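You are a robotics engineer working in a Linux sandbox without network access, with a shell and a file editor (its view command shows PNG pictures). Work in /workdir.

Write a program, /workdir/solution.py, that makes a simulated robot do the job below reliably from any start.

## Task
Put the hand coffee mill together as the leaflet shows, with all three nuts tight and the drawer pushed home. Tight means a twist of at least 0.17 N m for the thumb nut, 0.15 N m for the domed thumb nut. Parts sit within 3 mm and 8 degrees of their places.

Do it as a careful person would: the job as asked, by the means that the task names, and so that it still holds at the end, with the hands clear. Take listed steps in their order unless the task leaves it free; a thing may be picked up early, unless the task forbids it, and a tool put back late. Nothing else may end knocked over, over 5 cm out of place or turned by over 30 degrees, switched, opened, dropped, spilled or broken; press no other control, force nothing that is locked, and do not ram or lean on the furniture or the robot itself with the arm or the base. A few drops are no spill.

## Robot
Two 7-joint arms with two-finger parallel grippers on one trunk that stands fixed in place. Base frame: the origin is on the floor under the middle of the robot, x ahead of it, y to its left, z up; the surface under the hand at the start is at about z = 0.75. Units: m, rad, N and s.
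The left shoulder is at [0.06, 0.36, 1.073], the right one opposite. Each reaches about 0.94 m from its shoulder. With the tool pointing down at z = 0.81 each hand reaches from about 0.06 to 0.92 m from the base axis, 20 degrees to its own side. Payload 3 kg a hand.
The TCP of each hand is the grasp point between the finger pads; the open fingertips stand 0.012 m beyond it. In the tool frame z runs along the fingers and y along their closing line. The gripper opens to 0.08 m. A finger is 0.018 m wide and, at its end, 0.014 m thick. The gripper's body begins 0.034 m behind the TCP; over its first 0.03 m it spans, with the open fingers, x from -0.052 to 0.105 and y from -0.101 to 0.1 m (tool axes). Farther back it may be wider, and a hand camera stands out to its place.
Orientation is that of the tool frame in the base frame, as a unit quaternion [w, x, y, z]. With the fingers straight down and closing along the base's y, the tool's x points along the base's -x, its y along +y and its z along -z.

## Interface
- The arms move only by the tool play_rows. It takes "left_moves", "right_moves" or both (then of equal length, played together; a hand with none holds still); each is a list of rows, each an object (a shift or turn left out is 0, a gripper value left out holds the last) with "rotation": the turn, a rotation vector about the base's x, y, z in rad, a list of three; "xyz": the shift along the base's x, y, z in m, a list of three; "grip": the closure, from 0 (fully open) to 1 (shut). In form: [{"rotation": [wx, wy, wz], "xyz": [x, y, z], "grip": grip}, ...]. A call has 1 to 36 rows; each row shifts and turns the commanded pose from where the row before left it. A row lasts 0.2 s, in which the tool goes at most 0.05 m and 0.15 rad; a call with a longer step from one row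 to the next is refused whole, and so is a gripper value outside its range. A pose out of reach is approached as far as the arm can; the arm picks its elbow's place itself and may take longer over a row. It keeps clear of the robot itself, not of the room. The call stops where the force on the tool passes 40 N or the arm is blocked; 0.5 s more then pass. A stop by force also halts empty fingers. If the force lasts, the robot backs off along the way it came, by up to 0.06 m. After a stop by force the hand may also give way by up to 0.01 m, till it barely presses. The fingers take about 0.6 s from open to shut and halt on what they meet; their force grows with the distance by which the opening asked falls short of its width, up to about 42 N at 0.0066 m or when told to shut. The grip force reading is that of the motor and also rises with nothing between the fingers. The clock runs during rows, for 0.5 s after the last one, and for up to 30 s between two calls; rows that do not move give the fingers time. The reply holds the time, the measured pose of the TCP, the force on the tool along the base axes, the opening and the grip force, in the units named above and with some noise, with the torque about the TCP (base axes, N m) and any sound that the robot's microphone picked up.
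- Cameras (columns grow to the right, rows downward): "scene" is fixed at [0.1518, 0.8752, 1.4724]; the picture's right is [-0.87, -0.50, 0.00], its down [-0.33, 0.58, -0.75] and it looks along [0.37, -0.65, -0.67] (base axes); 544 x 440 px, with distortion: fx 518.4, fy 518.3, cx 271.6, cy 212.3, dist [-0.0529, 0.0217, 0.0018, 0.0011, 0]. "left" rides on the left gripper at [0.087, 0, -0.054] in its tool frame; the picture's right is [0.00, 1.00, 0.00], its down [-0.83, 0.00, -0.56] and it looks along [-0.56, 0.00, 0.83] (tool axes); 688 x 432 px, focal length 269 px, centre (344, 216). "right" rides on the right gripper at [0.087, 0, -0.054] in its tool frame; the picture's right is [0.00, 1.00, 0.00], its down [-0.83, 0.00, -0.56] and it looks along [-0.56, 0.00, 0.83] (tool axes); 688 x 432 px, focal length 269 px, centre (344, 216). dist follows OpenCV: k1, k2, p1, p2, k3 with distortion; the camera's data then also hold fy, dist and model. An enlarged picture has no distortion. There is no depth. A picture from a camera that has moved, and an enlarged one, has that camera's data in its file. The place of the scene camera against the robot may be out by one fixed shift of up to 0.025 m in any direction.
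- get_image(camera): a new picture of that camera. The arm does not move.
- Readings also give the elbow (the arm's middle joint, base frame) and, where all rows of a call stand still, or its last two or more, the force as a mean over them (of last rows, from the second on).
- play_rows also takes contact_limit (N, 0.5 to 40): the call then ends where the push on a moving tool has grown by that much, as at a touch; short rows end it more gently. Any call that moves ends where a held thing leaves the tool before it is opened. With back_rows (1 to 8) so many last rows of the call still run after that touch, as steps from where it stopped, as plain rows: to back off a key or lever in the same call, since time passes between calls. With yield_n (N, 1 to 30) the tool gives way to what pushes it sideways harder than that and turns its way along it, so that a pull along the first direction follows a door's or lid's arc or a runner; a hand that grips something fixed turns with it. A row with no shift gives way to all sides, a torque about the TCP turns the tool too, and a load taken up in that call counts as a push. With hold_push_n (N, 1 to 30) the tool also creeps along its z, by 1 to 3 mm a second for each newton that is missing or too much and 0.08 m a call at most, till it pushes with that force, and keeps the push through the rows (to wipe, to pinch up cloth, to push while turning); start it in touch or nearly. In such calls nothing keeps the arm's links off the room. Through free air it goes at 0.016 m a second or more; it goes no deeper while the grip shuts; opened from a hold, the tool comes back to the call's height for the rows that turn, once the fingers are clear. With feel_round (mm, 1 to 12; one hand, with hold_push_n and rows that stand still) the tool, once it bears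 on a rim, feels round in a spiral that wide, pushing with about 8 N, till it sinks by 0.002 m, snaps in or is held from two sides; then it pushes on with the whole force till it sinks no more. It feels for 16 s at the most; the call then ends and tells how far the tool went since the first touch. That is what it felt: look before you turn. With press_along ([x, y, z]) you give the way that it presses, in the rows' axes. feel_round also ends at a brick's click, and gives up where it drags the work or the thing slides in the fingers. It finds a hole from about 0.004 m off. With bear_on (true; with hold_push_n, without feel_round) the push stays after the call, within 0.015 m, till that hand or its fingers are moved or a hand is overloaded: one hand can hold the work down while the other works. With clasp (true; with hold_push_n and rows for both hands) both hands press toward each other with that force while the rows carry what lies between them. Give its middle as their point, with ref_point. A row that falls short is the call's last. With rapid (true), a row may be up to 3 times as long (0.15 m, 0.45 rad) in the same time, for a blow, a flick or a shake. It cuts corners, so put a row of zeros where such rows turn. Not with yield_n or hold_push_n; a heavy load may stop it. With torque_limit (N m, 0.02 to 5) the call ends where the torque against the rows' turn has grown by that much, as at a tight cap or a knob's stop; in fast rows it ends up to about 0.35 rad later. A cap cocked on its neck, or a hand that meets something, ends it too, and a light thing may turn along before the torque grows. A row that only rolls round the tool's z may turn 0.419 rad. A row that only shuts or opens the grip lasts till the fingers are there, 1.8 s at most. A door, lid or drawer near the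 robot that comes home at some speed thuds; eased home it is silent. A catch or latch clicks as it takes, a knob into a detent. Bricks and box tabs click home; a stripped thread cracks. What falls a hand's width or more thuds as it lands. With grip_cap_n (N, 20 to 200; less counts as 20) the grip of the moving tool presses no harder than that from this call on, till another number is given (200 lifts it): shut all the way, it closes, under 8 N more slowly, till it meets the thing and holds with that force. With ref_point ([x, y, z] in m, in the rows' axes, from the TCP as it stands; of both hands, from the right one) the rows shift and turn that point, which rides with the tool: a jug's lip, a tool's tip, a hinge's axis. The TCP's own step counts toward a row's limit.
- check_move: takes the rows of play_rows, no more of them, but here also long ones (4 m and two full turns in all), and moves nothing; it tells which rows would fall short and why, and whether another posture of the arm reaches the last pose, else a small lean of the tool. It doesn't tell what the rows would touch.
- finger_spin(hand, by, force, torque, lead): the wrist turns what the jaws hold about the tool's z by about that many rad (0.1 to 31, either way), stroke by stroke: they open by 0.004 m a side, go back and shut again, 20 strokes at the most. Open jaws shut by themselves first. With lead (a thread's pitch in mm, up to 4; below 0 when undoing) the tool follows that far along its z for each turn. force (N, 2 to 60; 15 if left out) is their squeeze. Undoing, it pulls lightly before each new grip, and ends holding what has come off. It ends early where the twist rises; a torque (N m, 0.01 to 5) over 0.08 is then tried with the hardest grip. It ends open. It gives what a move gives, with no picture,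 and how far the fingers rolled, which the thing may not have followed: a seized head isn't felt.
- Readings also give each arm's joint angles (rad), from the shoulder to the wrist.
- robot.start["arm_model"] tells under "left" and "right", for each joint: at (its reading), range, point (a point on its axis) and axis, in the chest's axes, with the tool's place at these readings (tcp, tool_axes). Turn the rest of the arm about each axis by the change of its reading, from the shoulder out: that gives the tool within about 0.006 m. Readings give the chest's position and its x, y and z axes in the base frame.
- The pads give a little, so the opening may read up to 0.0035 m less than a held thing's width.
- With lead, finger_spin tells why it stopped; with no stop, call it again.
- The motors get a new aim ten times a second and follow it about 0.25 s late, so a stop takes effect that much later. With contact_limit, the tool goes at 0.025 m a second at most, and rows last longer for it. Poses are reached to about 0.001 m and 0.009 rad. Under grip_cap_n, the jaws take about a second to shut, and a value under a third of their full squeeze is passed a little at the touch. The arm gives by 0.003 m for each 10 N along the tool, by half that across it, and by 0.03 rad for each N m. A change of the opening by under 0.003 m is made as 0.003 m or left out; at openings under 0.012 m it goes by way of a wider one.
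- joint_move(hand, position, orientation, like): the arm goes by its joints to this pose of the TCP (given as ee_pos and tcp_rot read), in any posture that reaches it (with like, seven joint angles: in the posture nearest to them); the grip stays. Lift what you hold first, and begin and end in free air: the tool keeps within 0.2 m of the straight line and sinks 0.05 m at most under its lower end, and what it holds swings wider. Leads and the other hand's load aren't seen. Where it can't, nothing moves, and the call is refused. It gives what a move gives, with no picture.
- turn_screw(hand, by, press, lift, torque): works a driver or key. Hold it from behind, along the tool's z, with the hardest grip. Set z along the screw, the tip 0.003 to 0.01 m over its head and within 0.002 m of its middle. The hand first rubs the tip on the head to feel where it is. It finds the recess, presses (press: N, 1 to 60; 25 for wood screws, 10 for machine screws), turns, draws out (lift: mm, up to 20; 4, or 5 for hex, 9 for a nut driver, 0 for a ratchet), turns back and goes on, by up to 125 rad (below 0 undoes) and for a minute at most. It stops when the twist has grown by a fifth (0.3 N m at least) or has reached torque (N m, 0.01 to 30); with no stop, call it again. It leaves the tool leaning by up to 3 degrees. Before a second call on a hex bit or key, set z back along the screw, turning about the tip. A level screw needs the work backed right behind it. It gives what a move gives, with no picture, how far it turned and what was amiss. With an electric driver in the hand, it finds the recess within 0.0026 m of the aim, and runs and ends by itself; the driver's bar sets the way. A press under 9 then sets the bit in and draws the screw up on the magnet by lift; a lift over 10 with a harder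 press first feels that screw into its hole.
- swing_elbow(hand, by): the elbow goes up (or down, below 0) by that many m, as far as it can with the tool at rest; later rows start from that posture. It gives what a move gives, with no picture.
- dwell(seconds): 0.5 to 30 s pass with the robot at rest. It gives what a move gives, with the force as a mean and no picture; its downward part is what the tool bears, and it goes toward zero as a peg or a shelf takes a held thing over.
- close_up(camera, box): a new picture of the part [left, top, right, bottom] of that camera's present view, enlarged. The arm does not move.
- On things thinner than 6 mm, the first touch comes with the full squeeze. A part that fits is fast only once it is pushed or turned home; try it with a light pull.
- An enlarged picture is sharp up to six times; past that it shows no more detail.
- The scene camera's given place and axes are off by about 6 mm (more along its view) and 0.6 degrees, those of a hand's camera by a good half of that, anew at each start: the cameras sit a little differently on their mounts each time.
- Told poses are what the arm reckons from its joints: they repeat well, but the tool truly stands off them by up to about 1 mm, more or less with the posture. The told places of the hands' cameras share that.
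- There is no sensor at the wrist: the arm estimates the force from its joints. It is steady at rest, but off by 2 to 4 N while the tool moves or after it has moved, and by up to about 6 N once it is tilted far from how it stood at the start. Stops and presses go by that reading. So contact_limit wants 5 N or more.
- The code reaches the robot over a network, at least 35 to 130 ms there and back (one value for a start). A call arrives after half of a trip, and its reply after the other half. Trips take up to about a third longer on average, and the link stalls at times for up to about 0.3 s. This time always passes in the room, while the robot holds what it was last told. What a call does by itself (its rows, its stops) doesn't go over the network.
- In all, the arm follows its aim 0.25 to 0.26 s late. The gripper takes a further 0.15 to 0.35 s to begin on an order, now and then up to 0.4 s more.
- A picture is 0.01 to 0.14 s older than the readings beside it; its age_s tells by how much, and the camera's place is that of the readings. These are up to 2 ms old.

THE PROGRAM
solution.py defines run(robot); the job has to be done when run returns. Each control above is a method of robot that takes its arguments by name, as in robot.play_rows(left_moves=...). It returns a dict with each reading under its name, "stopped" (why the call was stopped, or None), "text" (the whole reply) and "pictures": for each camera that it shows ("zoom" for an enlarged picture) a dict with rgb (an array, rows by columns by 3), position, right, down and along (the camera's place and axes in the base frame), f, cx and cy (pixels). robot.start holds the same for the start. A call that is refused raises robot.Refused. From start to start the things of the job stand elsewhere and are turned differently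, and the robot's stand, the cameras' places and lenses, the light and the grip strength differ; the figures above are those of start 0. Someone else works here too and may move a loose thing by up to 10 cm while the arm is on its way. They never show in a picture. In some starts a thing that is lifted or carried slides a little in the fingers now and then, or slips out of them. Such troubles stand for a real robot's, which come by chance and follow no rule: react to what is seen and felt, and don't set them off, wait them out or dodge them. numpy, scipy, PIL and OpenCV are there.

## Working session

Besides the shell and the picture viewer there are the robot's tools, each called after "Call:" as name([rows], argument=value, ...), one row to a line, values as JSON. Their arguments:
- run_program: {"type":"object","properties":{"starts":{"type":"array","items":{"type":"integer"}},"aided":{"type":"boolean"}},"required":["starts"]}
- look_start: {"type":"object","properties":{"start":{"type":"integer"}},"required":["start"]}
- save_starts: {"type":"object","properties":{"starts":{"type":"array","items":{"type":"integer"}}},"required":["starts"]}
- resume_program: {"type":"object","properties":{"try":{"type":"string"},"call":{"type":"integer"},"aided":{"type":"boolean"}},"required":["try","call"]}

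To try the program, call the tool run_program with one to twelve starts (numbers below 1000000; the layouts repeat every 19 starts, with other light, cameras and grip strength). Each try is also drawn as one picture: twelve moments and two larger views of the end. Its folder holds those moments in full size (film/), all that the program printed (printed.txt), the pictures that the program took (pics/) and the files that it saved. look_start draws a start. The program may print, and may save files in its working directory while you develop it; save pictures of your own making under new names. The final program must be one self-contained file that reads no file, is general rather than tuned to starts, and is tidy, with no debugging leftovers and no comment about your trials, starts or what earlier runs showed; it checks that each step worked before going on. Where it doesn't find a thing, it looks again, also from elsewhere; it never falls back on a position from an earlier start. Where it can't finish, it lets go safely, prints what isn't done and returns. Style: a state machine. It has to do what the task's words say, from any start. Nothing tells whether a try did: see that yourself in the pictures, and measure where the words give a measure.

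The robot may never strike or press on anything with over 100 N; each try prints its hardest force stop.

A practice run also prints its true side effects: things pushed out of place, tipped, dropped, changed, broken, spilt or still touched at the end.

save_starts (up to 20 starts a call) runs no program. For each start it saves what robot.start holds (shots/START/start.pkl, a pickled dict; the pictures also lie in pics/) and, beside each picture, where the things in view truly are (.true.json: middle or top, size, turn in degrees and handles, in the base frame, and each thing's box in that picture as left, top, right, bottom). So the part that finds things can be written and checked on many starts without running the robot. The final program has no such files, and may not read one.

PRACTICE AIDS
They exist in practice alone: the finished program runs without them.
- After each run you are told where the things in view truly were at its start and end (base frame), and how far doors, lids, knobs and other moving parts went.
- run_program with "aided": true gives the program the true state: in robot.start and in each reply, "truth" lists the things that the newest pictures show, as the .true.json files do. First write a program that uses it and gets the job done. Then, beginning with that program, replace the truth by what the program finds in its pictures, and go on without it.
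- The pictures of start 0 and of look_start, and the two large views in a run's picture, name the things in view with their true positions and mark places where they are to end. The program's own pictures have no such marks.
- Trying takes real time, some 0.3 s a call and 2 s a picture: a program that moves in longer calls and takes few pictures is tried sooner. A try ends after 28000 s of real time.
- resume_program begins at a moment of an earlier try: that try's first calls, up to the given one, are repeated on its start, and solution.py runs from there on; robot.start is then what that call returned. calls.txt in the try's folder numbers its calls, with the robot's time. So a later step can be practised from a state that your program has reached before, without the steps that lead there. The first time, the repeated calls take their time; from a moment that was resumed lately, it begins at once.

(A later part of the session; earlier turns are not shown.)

```bash
cd /workdir; ls; ls dev runs runs/005_start0; cat runs/005_start0/printed.txt
```

```text
dev
m1.png
m2.png
m3.png
pics
runs
shots
solution.py
start0
dev:
a_geom.py
b_fit.py
c_parts.py
d_arm.py
dim2.py
dim3.py
dimfit.py
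lib0.py
mont.py
mosaic.py
mount0.npy
rect.py
t1.py
x1.py
z_debug.py

runs:
002_start0
003_start0
004_start0
005_start0

runs/005_start0:
calls.txt
d000_pre_spindle0.jpg
d001_in_spindle0.jpg
d002_in_spindle0.jpg
d003_in_spindle0.jpg
d004_case0.jpg
d005_in_spindle0.jpg
d006_case0.jpg
d007_set_spindle0.jpg
d008_pre_ring0.jpg
d009_in_ring0.jpg
d010_in_ring0.jpg
d011_in_ring0.jpg
d012_case0.jpg
d013_in_ring0.jpg
d014_case0.jpg
d015_set_ring0.jpg
d016_set_spindle0.jpg
d017_pre_hopper0.jpg
d018_in_hopper0.jpg
d019_in_hopper0.jpg
d020_in_hopper0.jpg
d021_case0.jpg
d022_in_hopper0.jpg
d023_case0.jpg
d024_set_hopper0.jpg
d025_set_spindle0.jpg
d026_pre_nut00.jpg
d027_in_nut00.jpg
d028_in_nut00.jpg
d029_in_nut00.jpg
d030_case0.jpg
d031_in_nut00.jpg
film
film.png
pics
printed.txt
solution.py
st.pk
  travel err [-1.   0.4 -0.5] [0.002 0.    0.   ] dq [ 0.45 -0.06 -0.33 -0.01 -0.26  0.04  0.27] None
  travel err [ 0.  -0.5 -0.4] [0.0022 0.0018 0.0026] dq [-0.14  0.    0.14 -0.   -0.04  0.    0.03] None
  travel err [0.5 0.  0. ] [ 0.0017  0.0011 -0.0005] dq [-0.02  0.    0.02 -0.   -0.01  0.    0.  ] None
  travel err [ 0.4  0.1 -0.1] [-0.0028 -0.0002 -0.0054] dq [-0.25  0.01  0.25 -0.   -0.07  0.    0.04] None
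  travel err [ 0.4 -0.3  0.2] [-0.0004  0.002   0.0014] dq [-0.37  0.02  0.38 -0.   -0.11  0.01  0.07] None
  travel err [-0.95 -0.4   0.1 ] [-0.0044  0.0044  0.0024] dq [-0.43 -0.02  0.52 -0.02  0.45  0.03 -0.33] None
calib [ 6.00e-05 -1.00e-03 -1.90e-04  1.30e-04  2.70e-04 -1.94e-03 -7.40e-04
  1.92e-03 -4.07e-03 -3.72e-03 -1.50e-03  3.60e-03] 0.771595854124674 [622.06 268.00 749.81] yaw -2.1 tilt 0.02
pick spindle clear 0.02361645799484633 heading -0.10471975511965986
  travel err [ 0.3 -0.3  0.1] [ 0.0039 -0.0022 -0.0033] dq [-0.42  0.07  0.51 -0.02 -0.41  0.05  0.22] None
  seen [753.18 282.34 749.96] yaw -66.5 tilt 0.06 0.7124210159138358 truth [753.00 283.00 750.00] yaw -66.0 tilt 0.00
   down t 30.5 p [0.7519, 0.2826, 0.8387] F [0.8, -0.6, 2.9] M [0.06, 0.14, 0.09] open 0.0257 0.0 q [-0.27, 0.8, 0.46, 1.58, -0.44, 0.86, 0.25] | None {}
   shut t 31.8 p [0.752, 0.2826, 0.8387] F [1.0, -0.8, 2.5] M [0.05, 0.19, 0.04] open 0.0099 42.4 q [-0.27, 0.8, 0.46, 1.58, -0.44, 0.86, 0.25] | None {}
  inhand onTable [-0.73  0.21  1.03] [-0.12  0.19  0.03] 0.73
  inhand lifted [-0.03 -0.08 -0.02] [ 0.05 -0.08  0.08] 0.76
place spindle clear 0.043486899961373685
  travel err [-0.57 -0.17  0.78] [ 0.0024 -0.0017 -0.0022] dq [-0.7   0.07  0.72 -0.01 -0.3   0.03  0.2 ] None
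  inhand over [ 0.17 -0.06 -0.28] [ 0.03 -0.05  0.09] 0.75
  case [622.25 267.82 749.96] yaw -2.1 tilt 0.06 0.88
   aligned t 40.1 p [0.6217, 0.2686, 0.9325] F [0.5, 0.1, -1.6] M [0.07, 0.14, -0.1] open 0.0099 41.7 q [-0.54, 0.32, 0.72, 2.13, -0.29, 0.78, -0.45] | None {}
   down t 43.2 p [0.6203, 0.2673, 0.8927] F [-0.9, 1.5, 0.5] M [-0.17, -0.19, 0.01] open 0.0099 41.7 q [-0.49, 0.39, 0.66, 2.14, -0.38, 0.71, -0.38] | stopped in row 11 (left hand): the force on the tool changed by as much as was asked; the commanded pose now lies on the row's line, as far along as the tool got {'stopped in row 11 (left hand)': "the force on the tool changed by as much as was asked; the commanded pose now lies on the row's line, as far along as the tool got"}
  rest mm [-0.8  -0.69  0.05]
  inhand seated [ 0.46 -0.02 -0.44] [ 0.02 -0.08 -0.03] 0.82
   open t 44.6 p [0.6204, 0.2673, 0.8927] F [-0.6, 1.4, 1.8] M [-0.19, -0.03, 0.05] open 0.026 0.1 q [-0.49, 0.4, 0.66, 2.14, -0.37, 0.72, -0.39] | None {}
  case [621.93 267.89 750.18] yaw -2.1 tilt 0.10 0.88
  placed spindle [-0.71 0.09 54.49] yaw -104.2 tilt 0.33 0.86
pick ring clear 0.02210551363375277 heading 2.059488517353309
  travel err [-1.3  0.5  0.1] [ 0.0009  0.0007 -0.0036] dq [-0.52  0.02  0.52 -0.   -0.02 -0.05 -0.02] None
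  seen [444.34 286.71 749.70] yaw -61.9 tilt 0.00 0.7128206933024339 truth [444.00 287.00 750.00] yaw -62.0 tilt 0.00
   down t 56.9 p [0.4428, 0.2866, 0.7853] F [3.0, -3.3, -1.1] M [0.13, 0.27, -0.09] open 0.0629 0.1 q [-0.56, 0.35, 0.55, 2.65, 1.86, 0.57, 0.18] | None {}
   shut t 58.7 p [0.4427, 0.2867, 0.7852] F [3.2, -3.1, -1.6] M [-0.02, 0.22, 0.13] open 0.0466 41.4 q [-0.56, 0.35, 0.55, 2.65, 1.86, 0.57, 0.18] | None {}
  inhand onTable [ 0.39  0.09 -0.45] [ 0.18 -0.01 -0.04] 0.75
  inhand lifted [-0.05  0.03 -0.01] [-0.05 -0.09 -0.05] 0.74
place ring clear 0.00045224172550329886
  travel err [-99.14  10.61  38.58] [-2.3000e-03 -1.1000e-03  1.1586e+00] dq [-0.71 -0.63  0.51  0.93  0.57 -0.58  0.66] stopped in row 13 (left hand): the held thing left the tool; the commanded pose is now the measured one
  inhand over [-0.23 -0.76 -0.  ] [-0.34  0.36 -0.53] 0.13
  case [624.87 267.72 750.83] yaw -2.0 tilt 0.11 0.85
   aligned t 68.0 p [0.6239, 0.2689, 0.9635] F [-1.6, -0.1, 3.5] M [0.03, -0.31, -0.06] open 0.0 32.7 q [-0.23, 0.8, 0.53, 1.26, -0.18, 1.95, 0.27] | None {}
   down t 70.7 p [0.6238, 0.2679, 0.9322] F [-2.0, 1.0, 4.1] M [-0.13, -0.39, 0.05] open 0.0 32.8 q [-0.22, 0.83, 0.52, 1.29, -0.19, 1.9, 0.27] | stopped in row 10 (left hand): the force on the tool changed by as much as was asked; the commanded pose now lies on the row's line, as far along as the tool got {'stopped in row 10 (left hand)': "the force on the tool changed by as much as was asked; the commanded pose now lies on the row's line, as far along as the tool got"}
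  rest mm [-0.33 -0.8  79.15]
  inhand seated [-1.89  0.11  0.16] [-0.75  1.1  -0.32] 0.19
   open t 72.1 p [0.6237, 0.2686, 0.9322] F [-2.1, -0.8, 3.1] M [0.05, -0.16, -0.26] open 0.0161 0.0 q [-0.22, 0.83, 0.51, 1.29, -0.19, 1.89, 0.27] | None {}
  case [624.92 267.46 749.62] yaw -2.0 tilt 0.07 0.85
  placed ring [0.22 -0.63 145.44] yaw 178.4 tilt 1.55 0.27
  placed spindle [-0.05 -0.07 54.89] yaw -101.0 tilt 0.21 0.78
pick hopper clear 0.08950000000000002 heading -0.06981317007977379
  travel err [-0.2 -0.2 -0.3] [-0.002   0.0001  0.0018] dq [-0.34  0.04  0.37 -0.01 -0.31  0.03  0.19] None
  seen [668.58 590.74 750.00] yaw 70.5 tilt 0.07 0.7988952721722293 truth [667.00 592.00 750.00] yaw 71.0 tilt 0.00
   down t 82.3 p [0.668, 0.5903, 0.8039] F [1.0, 2.5, 1.9] M [-0.12, 0.22, -0.03] open 0.0381 0.1 q [-0.68, 0.72, 0.34, 1.79, -0.35, 0.69, -0.22] | None {}
   shut t 83.6 p [0.6683, 0.5903, 0.8041] F [1.0, 2.7, 2.4] M [-0.24, 0.19, 0.01] open 0.0209 42.0 q [-0.68, 0.72, 0.34, 1.79, -0.35, 0.69, -0.22] | None {}
  inhand onTable [ 0.41  0.14 -0.82] [-0.02 -0.01  0.21] 0.79
  inhand lifted [ 0.01 -0.03  0.01] [ 0.02  0.02 -0.02] 0.8
place hopper clear -0.0053225509377270094
  travel err [ 1.03 -0.9   0.3 ] [ 0.0079 -0.0013 -0.004 ] dq [-0.68  0.06  0.71 -0.01 -0.21  0.02  0.14] None
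  inhand over [ 0.03  0.   -0.03] [0.03 0.02 0.03] 0.8
  case [624.64 267.97 750.05] yaw -2.1 tilt 0.09 0.87
   aligned t 91.9 p [0.625, 0.2668, 0.9805] F [-0.5, -1.0, 0.9] M [-0.09, -0.07, 0.05] open 0.0209 42.2 q [-0.52, 0.23, 0.71, 2.08, -0.2, 0.9, -0.26] | None {}
   down t 97.6 p [0.6252, 0.2671, 0.8911] F [-0.9, 0.6, 2.3] M [0.1, -0.09, 0.01] open 0.0211 42.1 q [-0.44, 0.4, 0.61, 2.13, -0.35, 0.71, -0.15] | stopped in row 24 (left hand): the force on the tool changed by as much as was asked; the commanded pose now lies on the row's line, as far along as the tool got {'stopped in row 24 (left hand)': "the force on the tool changed by as much as was asked; the commanded pose now lies on the row's line, as far along as the tool got"}
  rest mm [0.59 0.23 0.02]
  inhand seated [0.1  0.01 0.03] [-0.04  0.11 -0.06] 0.79
   open t 99.3 p [0.6251, 0.2671, 0.8911] F [-0.4, 0.4, 2.1] M [0.1, -0.1, 0.01] open 0.033 0.0 q [-0.44, 0.4, 0.61, 2.13, -0.35, 0.71, -0.15] | None {}
  case [624.49 267.66 750.25] yaw -1.9 tilt 0.10 0.77
  placed hopper [1.07 -0.15 86.93] yaw 45.1 tilt 0.15 0.81
  placed spindle [-0.21 0.51 55.47] yaw -102.0 tilt 0.58 0.67
pick nut0 clear 0.042499999999999954 heading -0.05235987755982999
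  travel err [-0.3 -1.7  0.8] [ 0.      0.     -0.0016] dq [-0.79  0.07  0.7  -0.02 -0.49  0.05  0.35] None
  seen [440.24 187.02 750.57] yaw -108.0 tilt 0.00 0.8092644101403927 truth [440.00 187.00 750.00] yaw -108.0 tilt 0.00
   down t 108.7 p [0.439, 0.1861, 0.7694] F [1.3, 0.1, 1.9] M [0.17, 0.23, 0.21] open 0.0411 0.0 q [-0.17, 0.41, 0.44, 2.58, -0.76, 0.25, 0.93] | None {}
   shut t 109.9 p [0.4388, 0.1861, 0.7692] F [1.2, 0.3, 1.9] M [0.15, 0.23, 0.21] open 0.0235 42.0 q [-0.17, 0.41, 0.44, 2.58, -0.76, 0.25, 0.93] | None {}
  inhand onTable [ 0.09  0.18 -0.54] [-0.24  0.51  0.  ] 0.84
  inhand lifted [ 0.03 -0.01 -0.01] [ 0.04  0.06 -0.  ] 0.84
place nut0 clear 0.004678672731404099
  travel err [ 0.88 -0.82  0.06] [-0.0017 -0.0028  0.0141] dq [-0.64  0.06  0.62 -0.01 -0.3   0.02  0.22] None
  inhand over [-0.01 -0.02  0.01] [ 0.02 -0.01 -0.  ] 0.84
  case [624.86 267.90 749.99] yaw -2.1 tilt 0.11 0.86
   aligned t 119.7 p [0.565, 0.2119, 0.8839] F [0.0, 0.2, 1.4] M [0.18, 0.05, 0.08] open 0.0235 42.0 q [-0.36, 0.29, 0.63, 2.3, -0.28, 0.62, -1.12] | None {}
   down t 121.1 p [0.5643, 0.2117, 0.8686] F [-0.7, 0.7, 2.0] M [0.02, 0.0, 0.0] open 0.0235 41.7 q [-0.34, 0.33, 0.61, 2.3, -0.31, 0.59, -1.11] | None {}
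  rest mm [-0.06  0.05 -3.04]
  inhand on stud [-0.   -0.02  0.  ] [ 0.04  0.03 -0.  ] 0.84
```

```bash
cd /workdir; cat dev/a_geom.py dev/b_fit.py dev/c_parts.py
```

```text
import math
from functools import cached_property

import cv2
import numpy as np
from scipy.spatial.transform import Rotation

MM = 1e-3
X, Y, Z = np.eye(3)


# --------------------------------------------------------------------------- poses

def turn(vector):
    return cv2.Rodrigues(np.asarray(vector, float))[0]


def turn_between(start, end):
    """The rotation vector, in the outer axes, that takes one orientation to another."""
    return Rotation.from_matrix(end[:3, :3] @ start[:3, :3].T).as_rotvec()


def pose(position=(0, 0, 0), rotation=None, yaw=0.0):
    result = np.eye(4)
    result[:3, :3] = turn(Z * yaw) if rotation is None else rotation
    result[:3, 3] = position
    return result


def inverse(frame):
    return pose(-frame[:3, :3].T @ frame[:3, 3], frame[:3, :3].T)


def carry(frame, points):
    return np.asarray(points) @ frame[:3, :3].T + frame[:3, 3]


def nudged(frame, step):
    """The frame shifted by step[:3] and turned about its origin by step[3:], in the outer axes."""
    return pose(frame[:3, 3] + step[:3], turn(step[3:]) @ frame[:3, :3])


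def shifted(frame, shift):
    return pose(frame[:3, 3] + shift, frame[:3, :3])


def yaw_of(frame):
    return math.atan2(frame[1, 0], frame[0, 0])


def tilt_of(frame):
    return math.acos(np.clip(frame[2, 2], -1, 1))


def wrap(angle, period=2 * math.pi):
    return (angle + period / 2) % period - period / 2


def unit(vector):
    return vector / np.maximum(np.linalg.norm(vector, axis=-1, keepdims=True), 1e-12)


# --------------------------------------------------------------------------- shapes

class Shape:
    """A rigid thing made of turned and box-shaped solids, with the edges that a camera sees of it.

    Measures are given in mm and kept in m.
    """

    def __init__(self, spacing=1.0):
        self.spacing = spacing * MM
        self.points, self.tangents = np.zeros((0, 3)), np.zeros((0, 3))
        self.lathes, self.boxes = [], []

    def _add(self, points, tangents):
        self.points = np.vstack([self.points, points])
        self.tangents = np.vstack([self.tangents, np.broadcast_to(tangents, points.shape)])
        return self

    def _shares(self, length, least=2):
        count = max(least, int(length / self.spacing))
        return (np.arange(count) + 0.5) / count

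    def _ring(self, radius, height):
        angle = 2 * math.pi * self._shares(2 * math.pi * radius, 12)
        out = np.stack([np.cos(angle), np.sin(angle), 0 * angle], 1)
        return out * radius + Z * height, np.cross(Z, out)

    def line(self, *corners):
        for a, b in zip(np.array(corners[:-1]) * MM, np.array(corners[1:]) * MM):
            self._add(a + np.outer(self._shares(np.linalg.norm(b - a)), b - a), unit(b - a))
        return self

    def circle(self, radius, at):
        points, tangents = self._ring(radius * MM, 0)
        return self._add(points + np.array(at) * MM, tangents)

    def box(self, xs, ys, zs, edges=True):
        self.boxes.append(np.sort([xs, ys, zs]).T * MM)
        if edges:
            for z in zs:
                self.line(*[(xs[i], ys[j], z) for i, j in ((0, 0), (0, 1), (1, 1), (1, 0), (0, 0))])
            for x in xs:
                for y in ys:
                    self.line((x, y, zs[0]), (x, y, zs[1]))
        return self

    def lathe(self, profile, at=(0, 0, 0), rotation=None, soft=()):
        """A turned solid from its (radius, height) corners; the soft ones show only in outline."""
        frame = pose(np.array(at) * MM, rotation)
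        profile = np.array(profile) * MM
        self.lathes.append((frame, profile, soft))
        for i, (radius, height) in enumerate(profile):
            closes = i == len(profile) - 1 and np.allclose(profile[0], profile[-1])
            if radius > 0 and i not in soft and not closes:
                points, tangents = self._ring(radius, height)
                self._add(carry(frame, points), tangents @ frame[:3, :3].T)
        return self

    def _outlines(self, eye):
        """Where the sight lines from the eye graze the turned solids."""
        for frame, profile, soft in self.lathes:
            e = carry(inverse(frame), eye)
            far, bearing = max(math.hypot(e[0], e[1]), 1e-9), math.atan2(e[1], e[0])
            rise, flare = np.diff(profile[:, 1]), np.diff(profile[:, 0])
            for (r, z), dr, dz in zip(profile, flare, rise):
                cosine = (r + dr / dz * (e[2] - z)) / far if abs(dz) > 0.4 * MM else 2
                for angle in (bearing + s * math.acos(cosine) for s in (-1, 1) if abs(cosine) < 1):
                    out = np.array([math.cos(angle), math.sin(angle), 0])
                    along = out * dr + Z * dz
                    points = out * r + Z * z + np.outer(self._shares(math.hypot(dr, dz), 1), along)
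                    yield carry(frame, points), np.tile(frame[:3, :3] @ unit(along), (len(points), 1))
            for i in soft:
                points, tangents = self._ring(*profile[i])
                out, sight = np.cross(tangents, Z), e - points
                before, after = (((out * rise[k] - Z * flare[k]) * sight).sum(1) for k in (i - 1, i))
                grazed = before * after < 0
                yield carry(frame, points[grazed]), tangents[grazed] @ frame[:3, :3].T

    @cached_property
    def cloud(self):
        """Points all over the surface, for keeping clear of it."""
        gap, patches = 3 * max(self.spacing, 1.6 * MM), []
        for low, high in self.boxes:
            ticks = [np.linspace(a, b, 2 + int((b - a) / gap)) for a, b in zip(low, high)]
            grid = np.stack(np.meshgrid(*ticks), -1).reshape(-1, 3)
            patches.append(grid[((grid == low) | (grid == high)).any(1)])
        for frame, profile, _ in self.lathes:
            for a, b in zip(profile[:-1], profile[1:]):
                for radius, height in np.linspace(a, b, 2 + int(np.linalg.norm(b - a) / gap))[1:]:
                    angle = np.linspace(0, 2 * math.pi, 6 + int(2 * math.pi * radius / gap), endpoint=False)
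                    ring = np.stack([radius * np.cos(angle), radius * np.sin(angle), height + 0 * angle], 1)
                    patches.append(carry(frame, ring))
        return np.vstack(patches)

    @cached_property
    def bounds(self):
        return np.array([self.cloud.min(0), self.cloud.max(0)])

    def hides(self, points, eye):
        """Which of the points this shape hides from the eye."""
        middle, radius = self.bounds.mean(0), np.linalg.norm(np.ptp(self.bounds, axis=0)) / 2
        hidden = np.linalg.norm(np.cross(unit(eye - points), middle - eye), axis=1) < radius
        if hidden.any():
            hidden[hidden] = self._blocks(points[hidden], eye)
        return hidden

    def _blocks(self, points, eye):
        skin = 0.6 * MM
        ways = unit(eye - points)
        reach = np.linalg.norm(eye - points, axis=1)
        hidden = np.zeros(len(points), bool)
        with np.errstate(divide="ignore", invalid="ignore"):
            for low, high in self.boxes:
                a, b = (low + 0.05 * MM - points) / ways, (high - 0.05 * MM - points) / ways
                enter, leave = np.minimum(a, b).max(1), np.maximum(a, b).min(1)
                hidden |= (leave > np.maximum(enter, skin)) & (enter < reach)
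            for frame, profile, _ in self.lathes:
                o, d = carry(inverse(frame), points), ways @ frame[:3, :3]
                oo, od, dd = ((u[:, :2] * v[:, :2]).sum(1) for u, v in ((o, o), (o, d), (d, d)))
                for (r0, z0), (r1, z1) in zip(profile[:-1], profile[1:]):
                    if abs(z1 - z0) < 1e-6:
                        t = (z0 - o[:, 2]) / d[:, 2]
                        r = np.sqrt(oo + 2 * t * od + t * t * dd)
                        hidden |= (t > skin) & (t < reach) & ((r - r0) * (r - r1) < 0)
                        continue
                    slope = (r1 - r0) / (z1 - z0)
                    r, dr = r0 + slope * (o[:, 2] - z0), slope * d[:, 2]
                    a, b, c = dd - dr * dr, od - r * dr, oo - r * r
                    root = np.sqrt(b * b - a * c)
                    for t in ((-b - root) / a, (-b + root) / a):
                        z = o[:, 2] + t * d[:, 2]
                        hidden |= (t > skin) & (t < reach) & ((z - z0) * (z - z1) < 0)
        return hidden

    def edges(self, eye):
        """The edge points that are seen from the eye, with their directions."""
        found = [(self.points, self.tangents), *self._outlines(eye)]
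        points, tangents = (np.vstack(column) for column in zip(*found))
        seen = ~self.hides(points, eye)
        return points[seen], tangents[seen]


# --------------------------------------------------------------------------- pictures and fitting

class View:
    """A picture, the place of its camera, and the things known to stand in front of it."""

    def __init__(self, picture, mount=None):
        self.rgb = picture["rgb"]
        self.f = picture["f"]
        self.centre = np.array([picture["cx"], picture["cy"]]) - 0.5
        axes = np.array([picture["right"], picture["down"], picture["along"]]).T
        self.told = pose(picture["position"], Rotation.from_matrix(axes).as_matrix())
        self.camera = self.told if mount is None else self.told @ mount
        self.screens = []
        self._levels = {}

    def level(self, n):
        """The picture, its dark parts lifted, halved n times."""
        if n not in self._levels:
            image = np.sqrt(self.rgb.astype(np.float32) / 255)
            if n:
                image = cv2.resize(image, None, fx=0.5 ** n, fy=0.5 ** n, interpolation=cv2.INTER_AREA)
            self._levels[n] = cv2.GaussianBlur(image, (0, 0), 0.7)
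        return self._levels[n]

    def pixels(self, seen):
        """Where points that are given in the camera's axes lie in the picture."""
        return self.centre + self.f * seen[..., :2] / np.maximum(seen[..., 2:], 1e-3)

    def project(self, points):
        return self.pixels(carry(inverse(self.camera), points))

    def inside(self, pixels, margin=3):
        size = np.array(self.rgb.shape[1::-1])
        return ((pixels > margin) & (pixels < size - 1 - margin)).all(-1)

    def shows(self, points, own=None):
        """Which of these points lie in the picture and behind none of its screens but their own."""
        shown = self.inside(self.project(points))
        for shape, frame in self.screens:
            if shape is not own:
                back = inverse(frame)
                shown[shown] = ~shape.hides(carry(back, points[shown]), carry(back, self.camera[:3, 3]))
        return shown

    def sample(self, pixels, n=0):
        grid = ((pixels + 0.5) * 0.5 ** n - 0.5).astype(np.float32)
        flat = grid.reshape(len(grid), -1, 2)
        values = cv2.remap(self.level(n), flat, None, cv2.INTER_LINEAR, borderMode=cv2.BORDER_REPLICATE)
        return values.reshape(grid.shape[:-1] + (3,))


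class Trace:
    """A shape's edge points in one view, and the picture's edges that run near each of them."""

    FAINT = 0.005

    def __init__(self, view, shape, relative, reach):
        self.view = view
        points, tangents = shape.edges(inverse(relative)[:3, 3])
        ways = view.pixels(carry(relative, points + tangents * 0.1 * MM)) - view.pixels(carry(relative, points))
        size = view.f * MM / np.maximum(carry(relative, points)[:, 2], 1e-3)
        keep = view.shows(carry(view.camera @ relative, points), shape)
        keep &= np.linalg.norm(ways, axis=1) > 0.03 * size
        self.points, self.size, ways = points[keep], size[keep] / MM, unit(ways[keep])
        self.share = keep.mean() if len(keep) else 0.0
        self.normals = ways[:, ::-1] * [1, -1]
        self.pixels = view.pixels(carry(relative, self.points))
        self.offsets, self.weights, self.grain = np.zeros((0, 1)), np.zeros((0, 1)), 1
        if len(self.points):
            self._search(ways, reach * np.median(self.size))

    def _search(self, ways, reach):
        n = int(np.clip(math.ceil(math.log2(max(reach, 1) / 12)), 0, 3))
        self.grain = 2 ** n
        span = int(reach / self.grain) + 4
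        across = np.arange(-span, span + 1)[None, :, None, None] * self.normals[:, None, None]
        along = np.arange(-2, 3)[None, None, :, None] * ways[:, None, None]
        strip = self.view.sample(self.pixels[:, None, None] + (across + along) * self.grain, n).mean(2)
        slope = np.linalg.norm(strip[:, 2:] - strip[:, :-2], axis=2) / 2
        left, mid, right = slope[:, :-2], slope[:, 1:-1], slope[:, 2:]
        peaks = np.where((mid > left) & (mid >= right), mid, 0)
        fine = 0.5 * (left - right) / np.minimum(left - 2 * mid + right, -1e-9)
        best = np.argsort(-peaks, axis=1)[:, :4]
        peaks = np.take_along_axis(peaks, best, 1)
        self.offsets = (best - span + 2 + np.take_along_axis(np.clip(fine, -1, 1), best, 1)) * self.grain
        self.weights = peaks ** 2 / (peaks ** 2 + (2 * self.FAINT) ** 2) * np.sqrt(peaks / (peaks[:, :1] + 1e-9))

    def moved(self, relative):
        return ((self.view.pixels(carry(relative, self.points)) - self.pixels) * self.normals).sum(1)

    def likeness(self, moved, width):
        """For each point and each edge near it, how well they agree; and the width used, in pixels."""
        width = np.hypot(width * self.size, 0.6 * self.grain)[:, None]
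        return self.weights * np.exp(-0.5 * ((self.offsets - moved[:, None]) / width) ** 2), width[:, 0]


def adjust(place, start, leeway, reach):
    """Finds the numbers that lay shapes best onto the edges in their views.

    place(numbers) lists (view, shape, the shape's pose in the camera's axes); leeway tells how far each
    number is expected to stray from its start. Returns the numbers and the share of edges that were met.
    """
    start, leeway = np.array(start, float), np.array(leeway, float)
    free = np.flatnonzero(leeway)
    numbers, fine = start.copy(), 0.12 * MM
    stages = [reach * 0.4 ** k for k in range(8) if reach * 0.4 ** k > 1.1 * MM] + [0.8 * MM, 0.5 * MM]
    for stage in stages:
        traces = [Trace(view, shape, relative, stage) for view, shape, relative in place(numbers)]
        slopes = []
        for i in free:
            tried = place(numbers + 1e-5 * (np.arange(len(numbers)) == i))
            slopes.append(np.concatenate([t.moved(r) for t, (_, _, r) in zip(traces, tried)]) / 1e-5)
        slopes = np.array(slopes).reshape(len(free), -1).T
        ends = np.cumsum([len(t.points) for t in traces])[:-1]
        step, pull = np.zeros(len(free)), 20 / leeway[free] ** 2
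        for width in np.geomspace(0.5 * stage, max(0.2 * stage, fine), 6):
            aims, trust = [], []
            for trace, moved in zip(traces, np.split(slopes @ step, ends)):
                likeness, pixels = trace.likeness(moved, width)
                total = likeness.sum(1)
                aims.append((likeness * trace.offsets).sum(1) / np.maximum(total, 1e-9))
                trust.append(total / (total + 0.15) / pixels ** 2)
            aims, trust = np.concatenate(aims), np.concatenate(trust)
            step = np.linalg.solve(slopes.T @ (slopes * trust[:, None]) + np.diag(pull),
                                   slopes.T @ (trust * aims) - pull * (numbers - start)[free])
        numbers[free] += step
    return numbers, support(place(numbers))


def support(placed, width=0.2 * MM):
    traces = [Trace(view, shape, relative, 3 * width) for view, shape, relative in placed]
    met = np.concatenate([t.likeness(np.zeros(len(t.points)), width)[0].max(1) for t in traces])
    return met.sum() / max(len(met), 20)


def locate(shape, views, guess, leeway, reach):
    """The pose of a shape near a guess, and the share of its edges that the views show there."""
    def place(step):
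        return [(view, shape, inverse(view.camera) @ nudged(guess, step)) for view in views]

    step, met = adjust(place, np.zeros(6), leeway, reach)
    return nudged(guess, step), met


# --------------------------------------------------------------------------- the mill's parts

TABLE = 0.75
LID = 87                    # height of the case's top, mm
STUD = 58.1                 # the studs stand this far out along both axes, mm


def cap(radius, foot, top, steps=6):
    """The corners of a rounded top."""
    angles = np.linspace(0, math.pi / 2, steps)[:-1]
    return [(radius * math.cos(a), foot + (top - foot) * math.sin(a)) for a in angles] + [(0, top)]


def case_shape():
    """The drawer's opening faces -y."""
    shape = Shape(2.0).box((-73.9, 73.9), (-73.9, 73.9), (75.4, LID)).circle(24.4, (0, 0, LID))
    shape.box((-73.5, 73.5), (-73.5, 73.5), (0, 12), edges=False)
    shape.box((-64, 64), (-64, 64), (12, 75.4), edges=False)
    for side in (-1, 1):
        shape.line(*[(side * x, y, LID) for x, y in ((24.5, 6.3), (33.6, 6.3), (33.6, -6.3), (24.5, -6.3))])
        shape.lathe([(2.9, LID), (2.9, 103.5), (2, 105.2), (0, 105.2)], (side * STUD, side * STUD, 0), soft=(1,))
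    return shape


def opening_shape():
    """The drawer's opening and the name plate over it."""
    shape = Shape(1.5).line((-41.2, -64.2, 13), (-41.2, -64.2, 51.5), (41.2, -64.2, 51.5), (41.2, -64.2, 13))
    return shape.line((-25, -64.6, 70), (-25, -64.6, 57.5), (25, -64.6, 57.5), (25, -64.6, 70))


def spindle_shape():
    shape = Shape(0.7).lathe([(0, 0), (4, 0), (4, 13.2), (16.6, 13.2), (7.7, 37.2), (4.92, 37.2), (4.92, 96.2),
                              (0, 96.2)])
    shape.box((-3.25, 3.25), (-3.25, 3.25), (96.2, 105.2))
    return shape.lathe([(2.85, 105.2), (2.85, 115.7), (1.9, 117.3), (0, 117.3)], soft=(1,))


def ring_shape():
    shape = Shape(1.0).lathe([(15, 0), (22.5, 0), (23.5, 1), (23.5, 30), (22.5, 31), (18.45, 31), (12.9, 18), (15, 0)],
                             soft=(6,))
    for side in (-1, 1):
        shape.box((side * 22.8, side * 32.5), (-5, 5), (16, 20))
    return shape


def hopper_shape():
    shape = Shape(1.2).lathe([(24.4, 0), (34.1, 0), (34.1, 3.9), (27.6, 3.9), (27.6, 9.2), (41.3, 39.9), (38.05, 39.9),
                              (24.4, 8.4), (24.4, 0)], soft=(4, 7))
    shape.lathe([(5.4, 27), (11, 27), (11, 52.9), (10, 53.9), (5.4, 53.9), (5.4, 27)])
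    for side in (-1, 1):
        shape.box((side * 32, side * 93), (-11, 11), (0, 3.5)).circle(4, (side * 82.2, 0, 3.5))
    return shape


def nut_shape():
    return Shape(0.6).lathe([(3.3, 0), (6.7, 0), (6.7, 8), (12.53, 8), (12.53, 17), (11.5, 18), (3.3, 18), (3.3, 0)])


def collar_shape():
    return Shape(0.7).lathe([(6.1, 0), (15, 0), (16, 1), (16, 7), (15, 8), (6.1, 8), (5.55, 4), (6.1, 0)], soft=(6,))


def crank_shape():
    """The hub lies at the origin, the knob along +x."""
    shape = Shape(0.8).lathe([(0, 0), (10.45, 0), (10.45, 9.4), (9.85, 10), (0, 10)])
    shape.line(*[(3.7 * x, 3.7 * y, 10) for x, y in ((1, 1), (-1, 1), (-1, -1), (1, -1), (1, 1))])
    shape.box((8.5, 91.9), (-5.6, 5.6), (4, 7.8))
    knob = [(0, 0), (5, 0), (5, 4), (6, 7.8), (6, 16.5), (9.8, 17.5), (12.85, 20.5)] + cap(12.85, 31.6, 38)
    return shape.lathe(knob, (85, 0, 0), soft=range(4, 12))


def dome_shape():
    return Shape(0.6).lathe([(0, 0), (12.53, 0), (12.53, 13.2)] + cap(12.2, 13.2, 19.5, 7), soft=range(4, 9))


def drawer_shape():
    """The origin lies at the foot of the front's inner face, and the knob points along -y."""
    shape = Shape(2.0).box((-44.7, 44.7), (-7.6, 0), (0, 42)).box((-40, 40), (111.4, 116.2), (0, 36))
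    shape.box((-35.2, 35.2), (0, 111.4), (0, 5))
    for side in (-1, 1):
        shape.box((side * 40, side * 35.2), (0, 111.4), (0, 36))
    knob = [(3.9, 0), (3.9, 7.5), (8.7, 10.4), (8.7, 17.7), (6.7, 19.2), (0, 19.2)]
    return shape.lathe(knob, (0, -7.6, 21), turn(X * math.pi / 2), soft=(2, 3))
```

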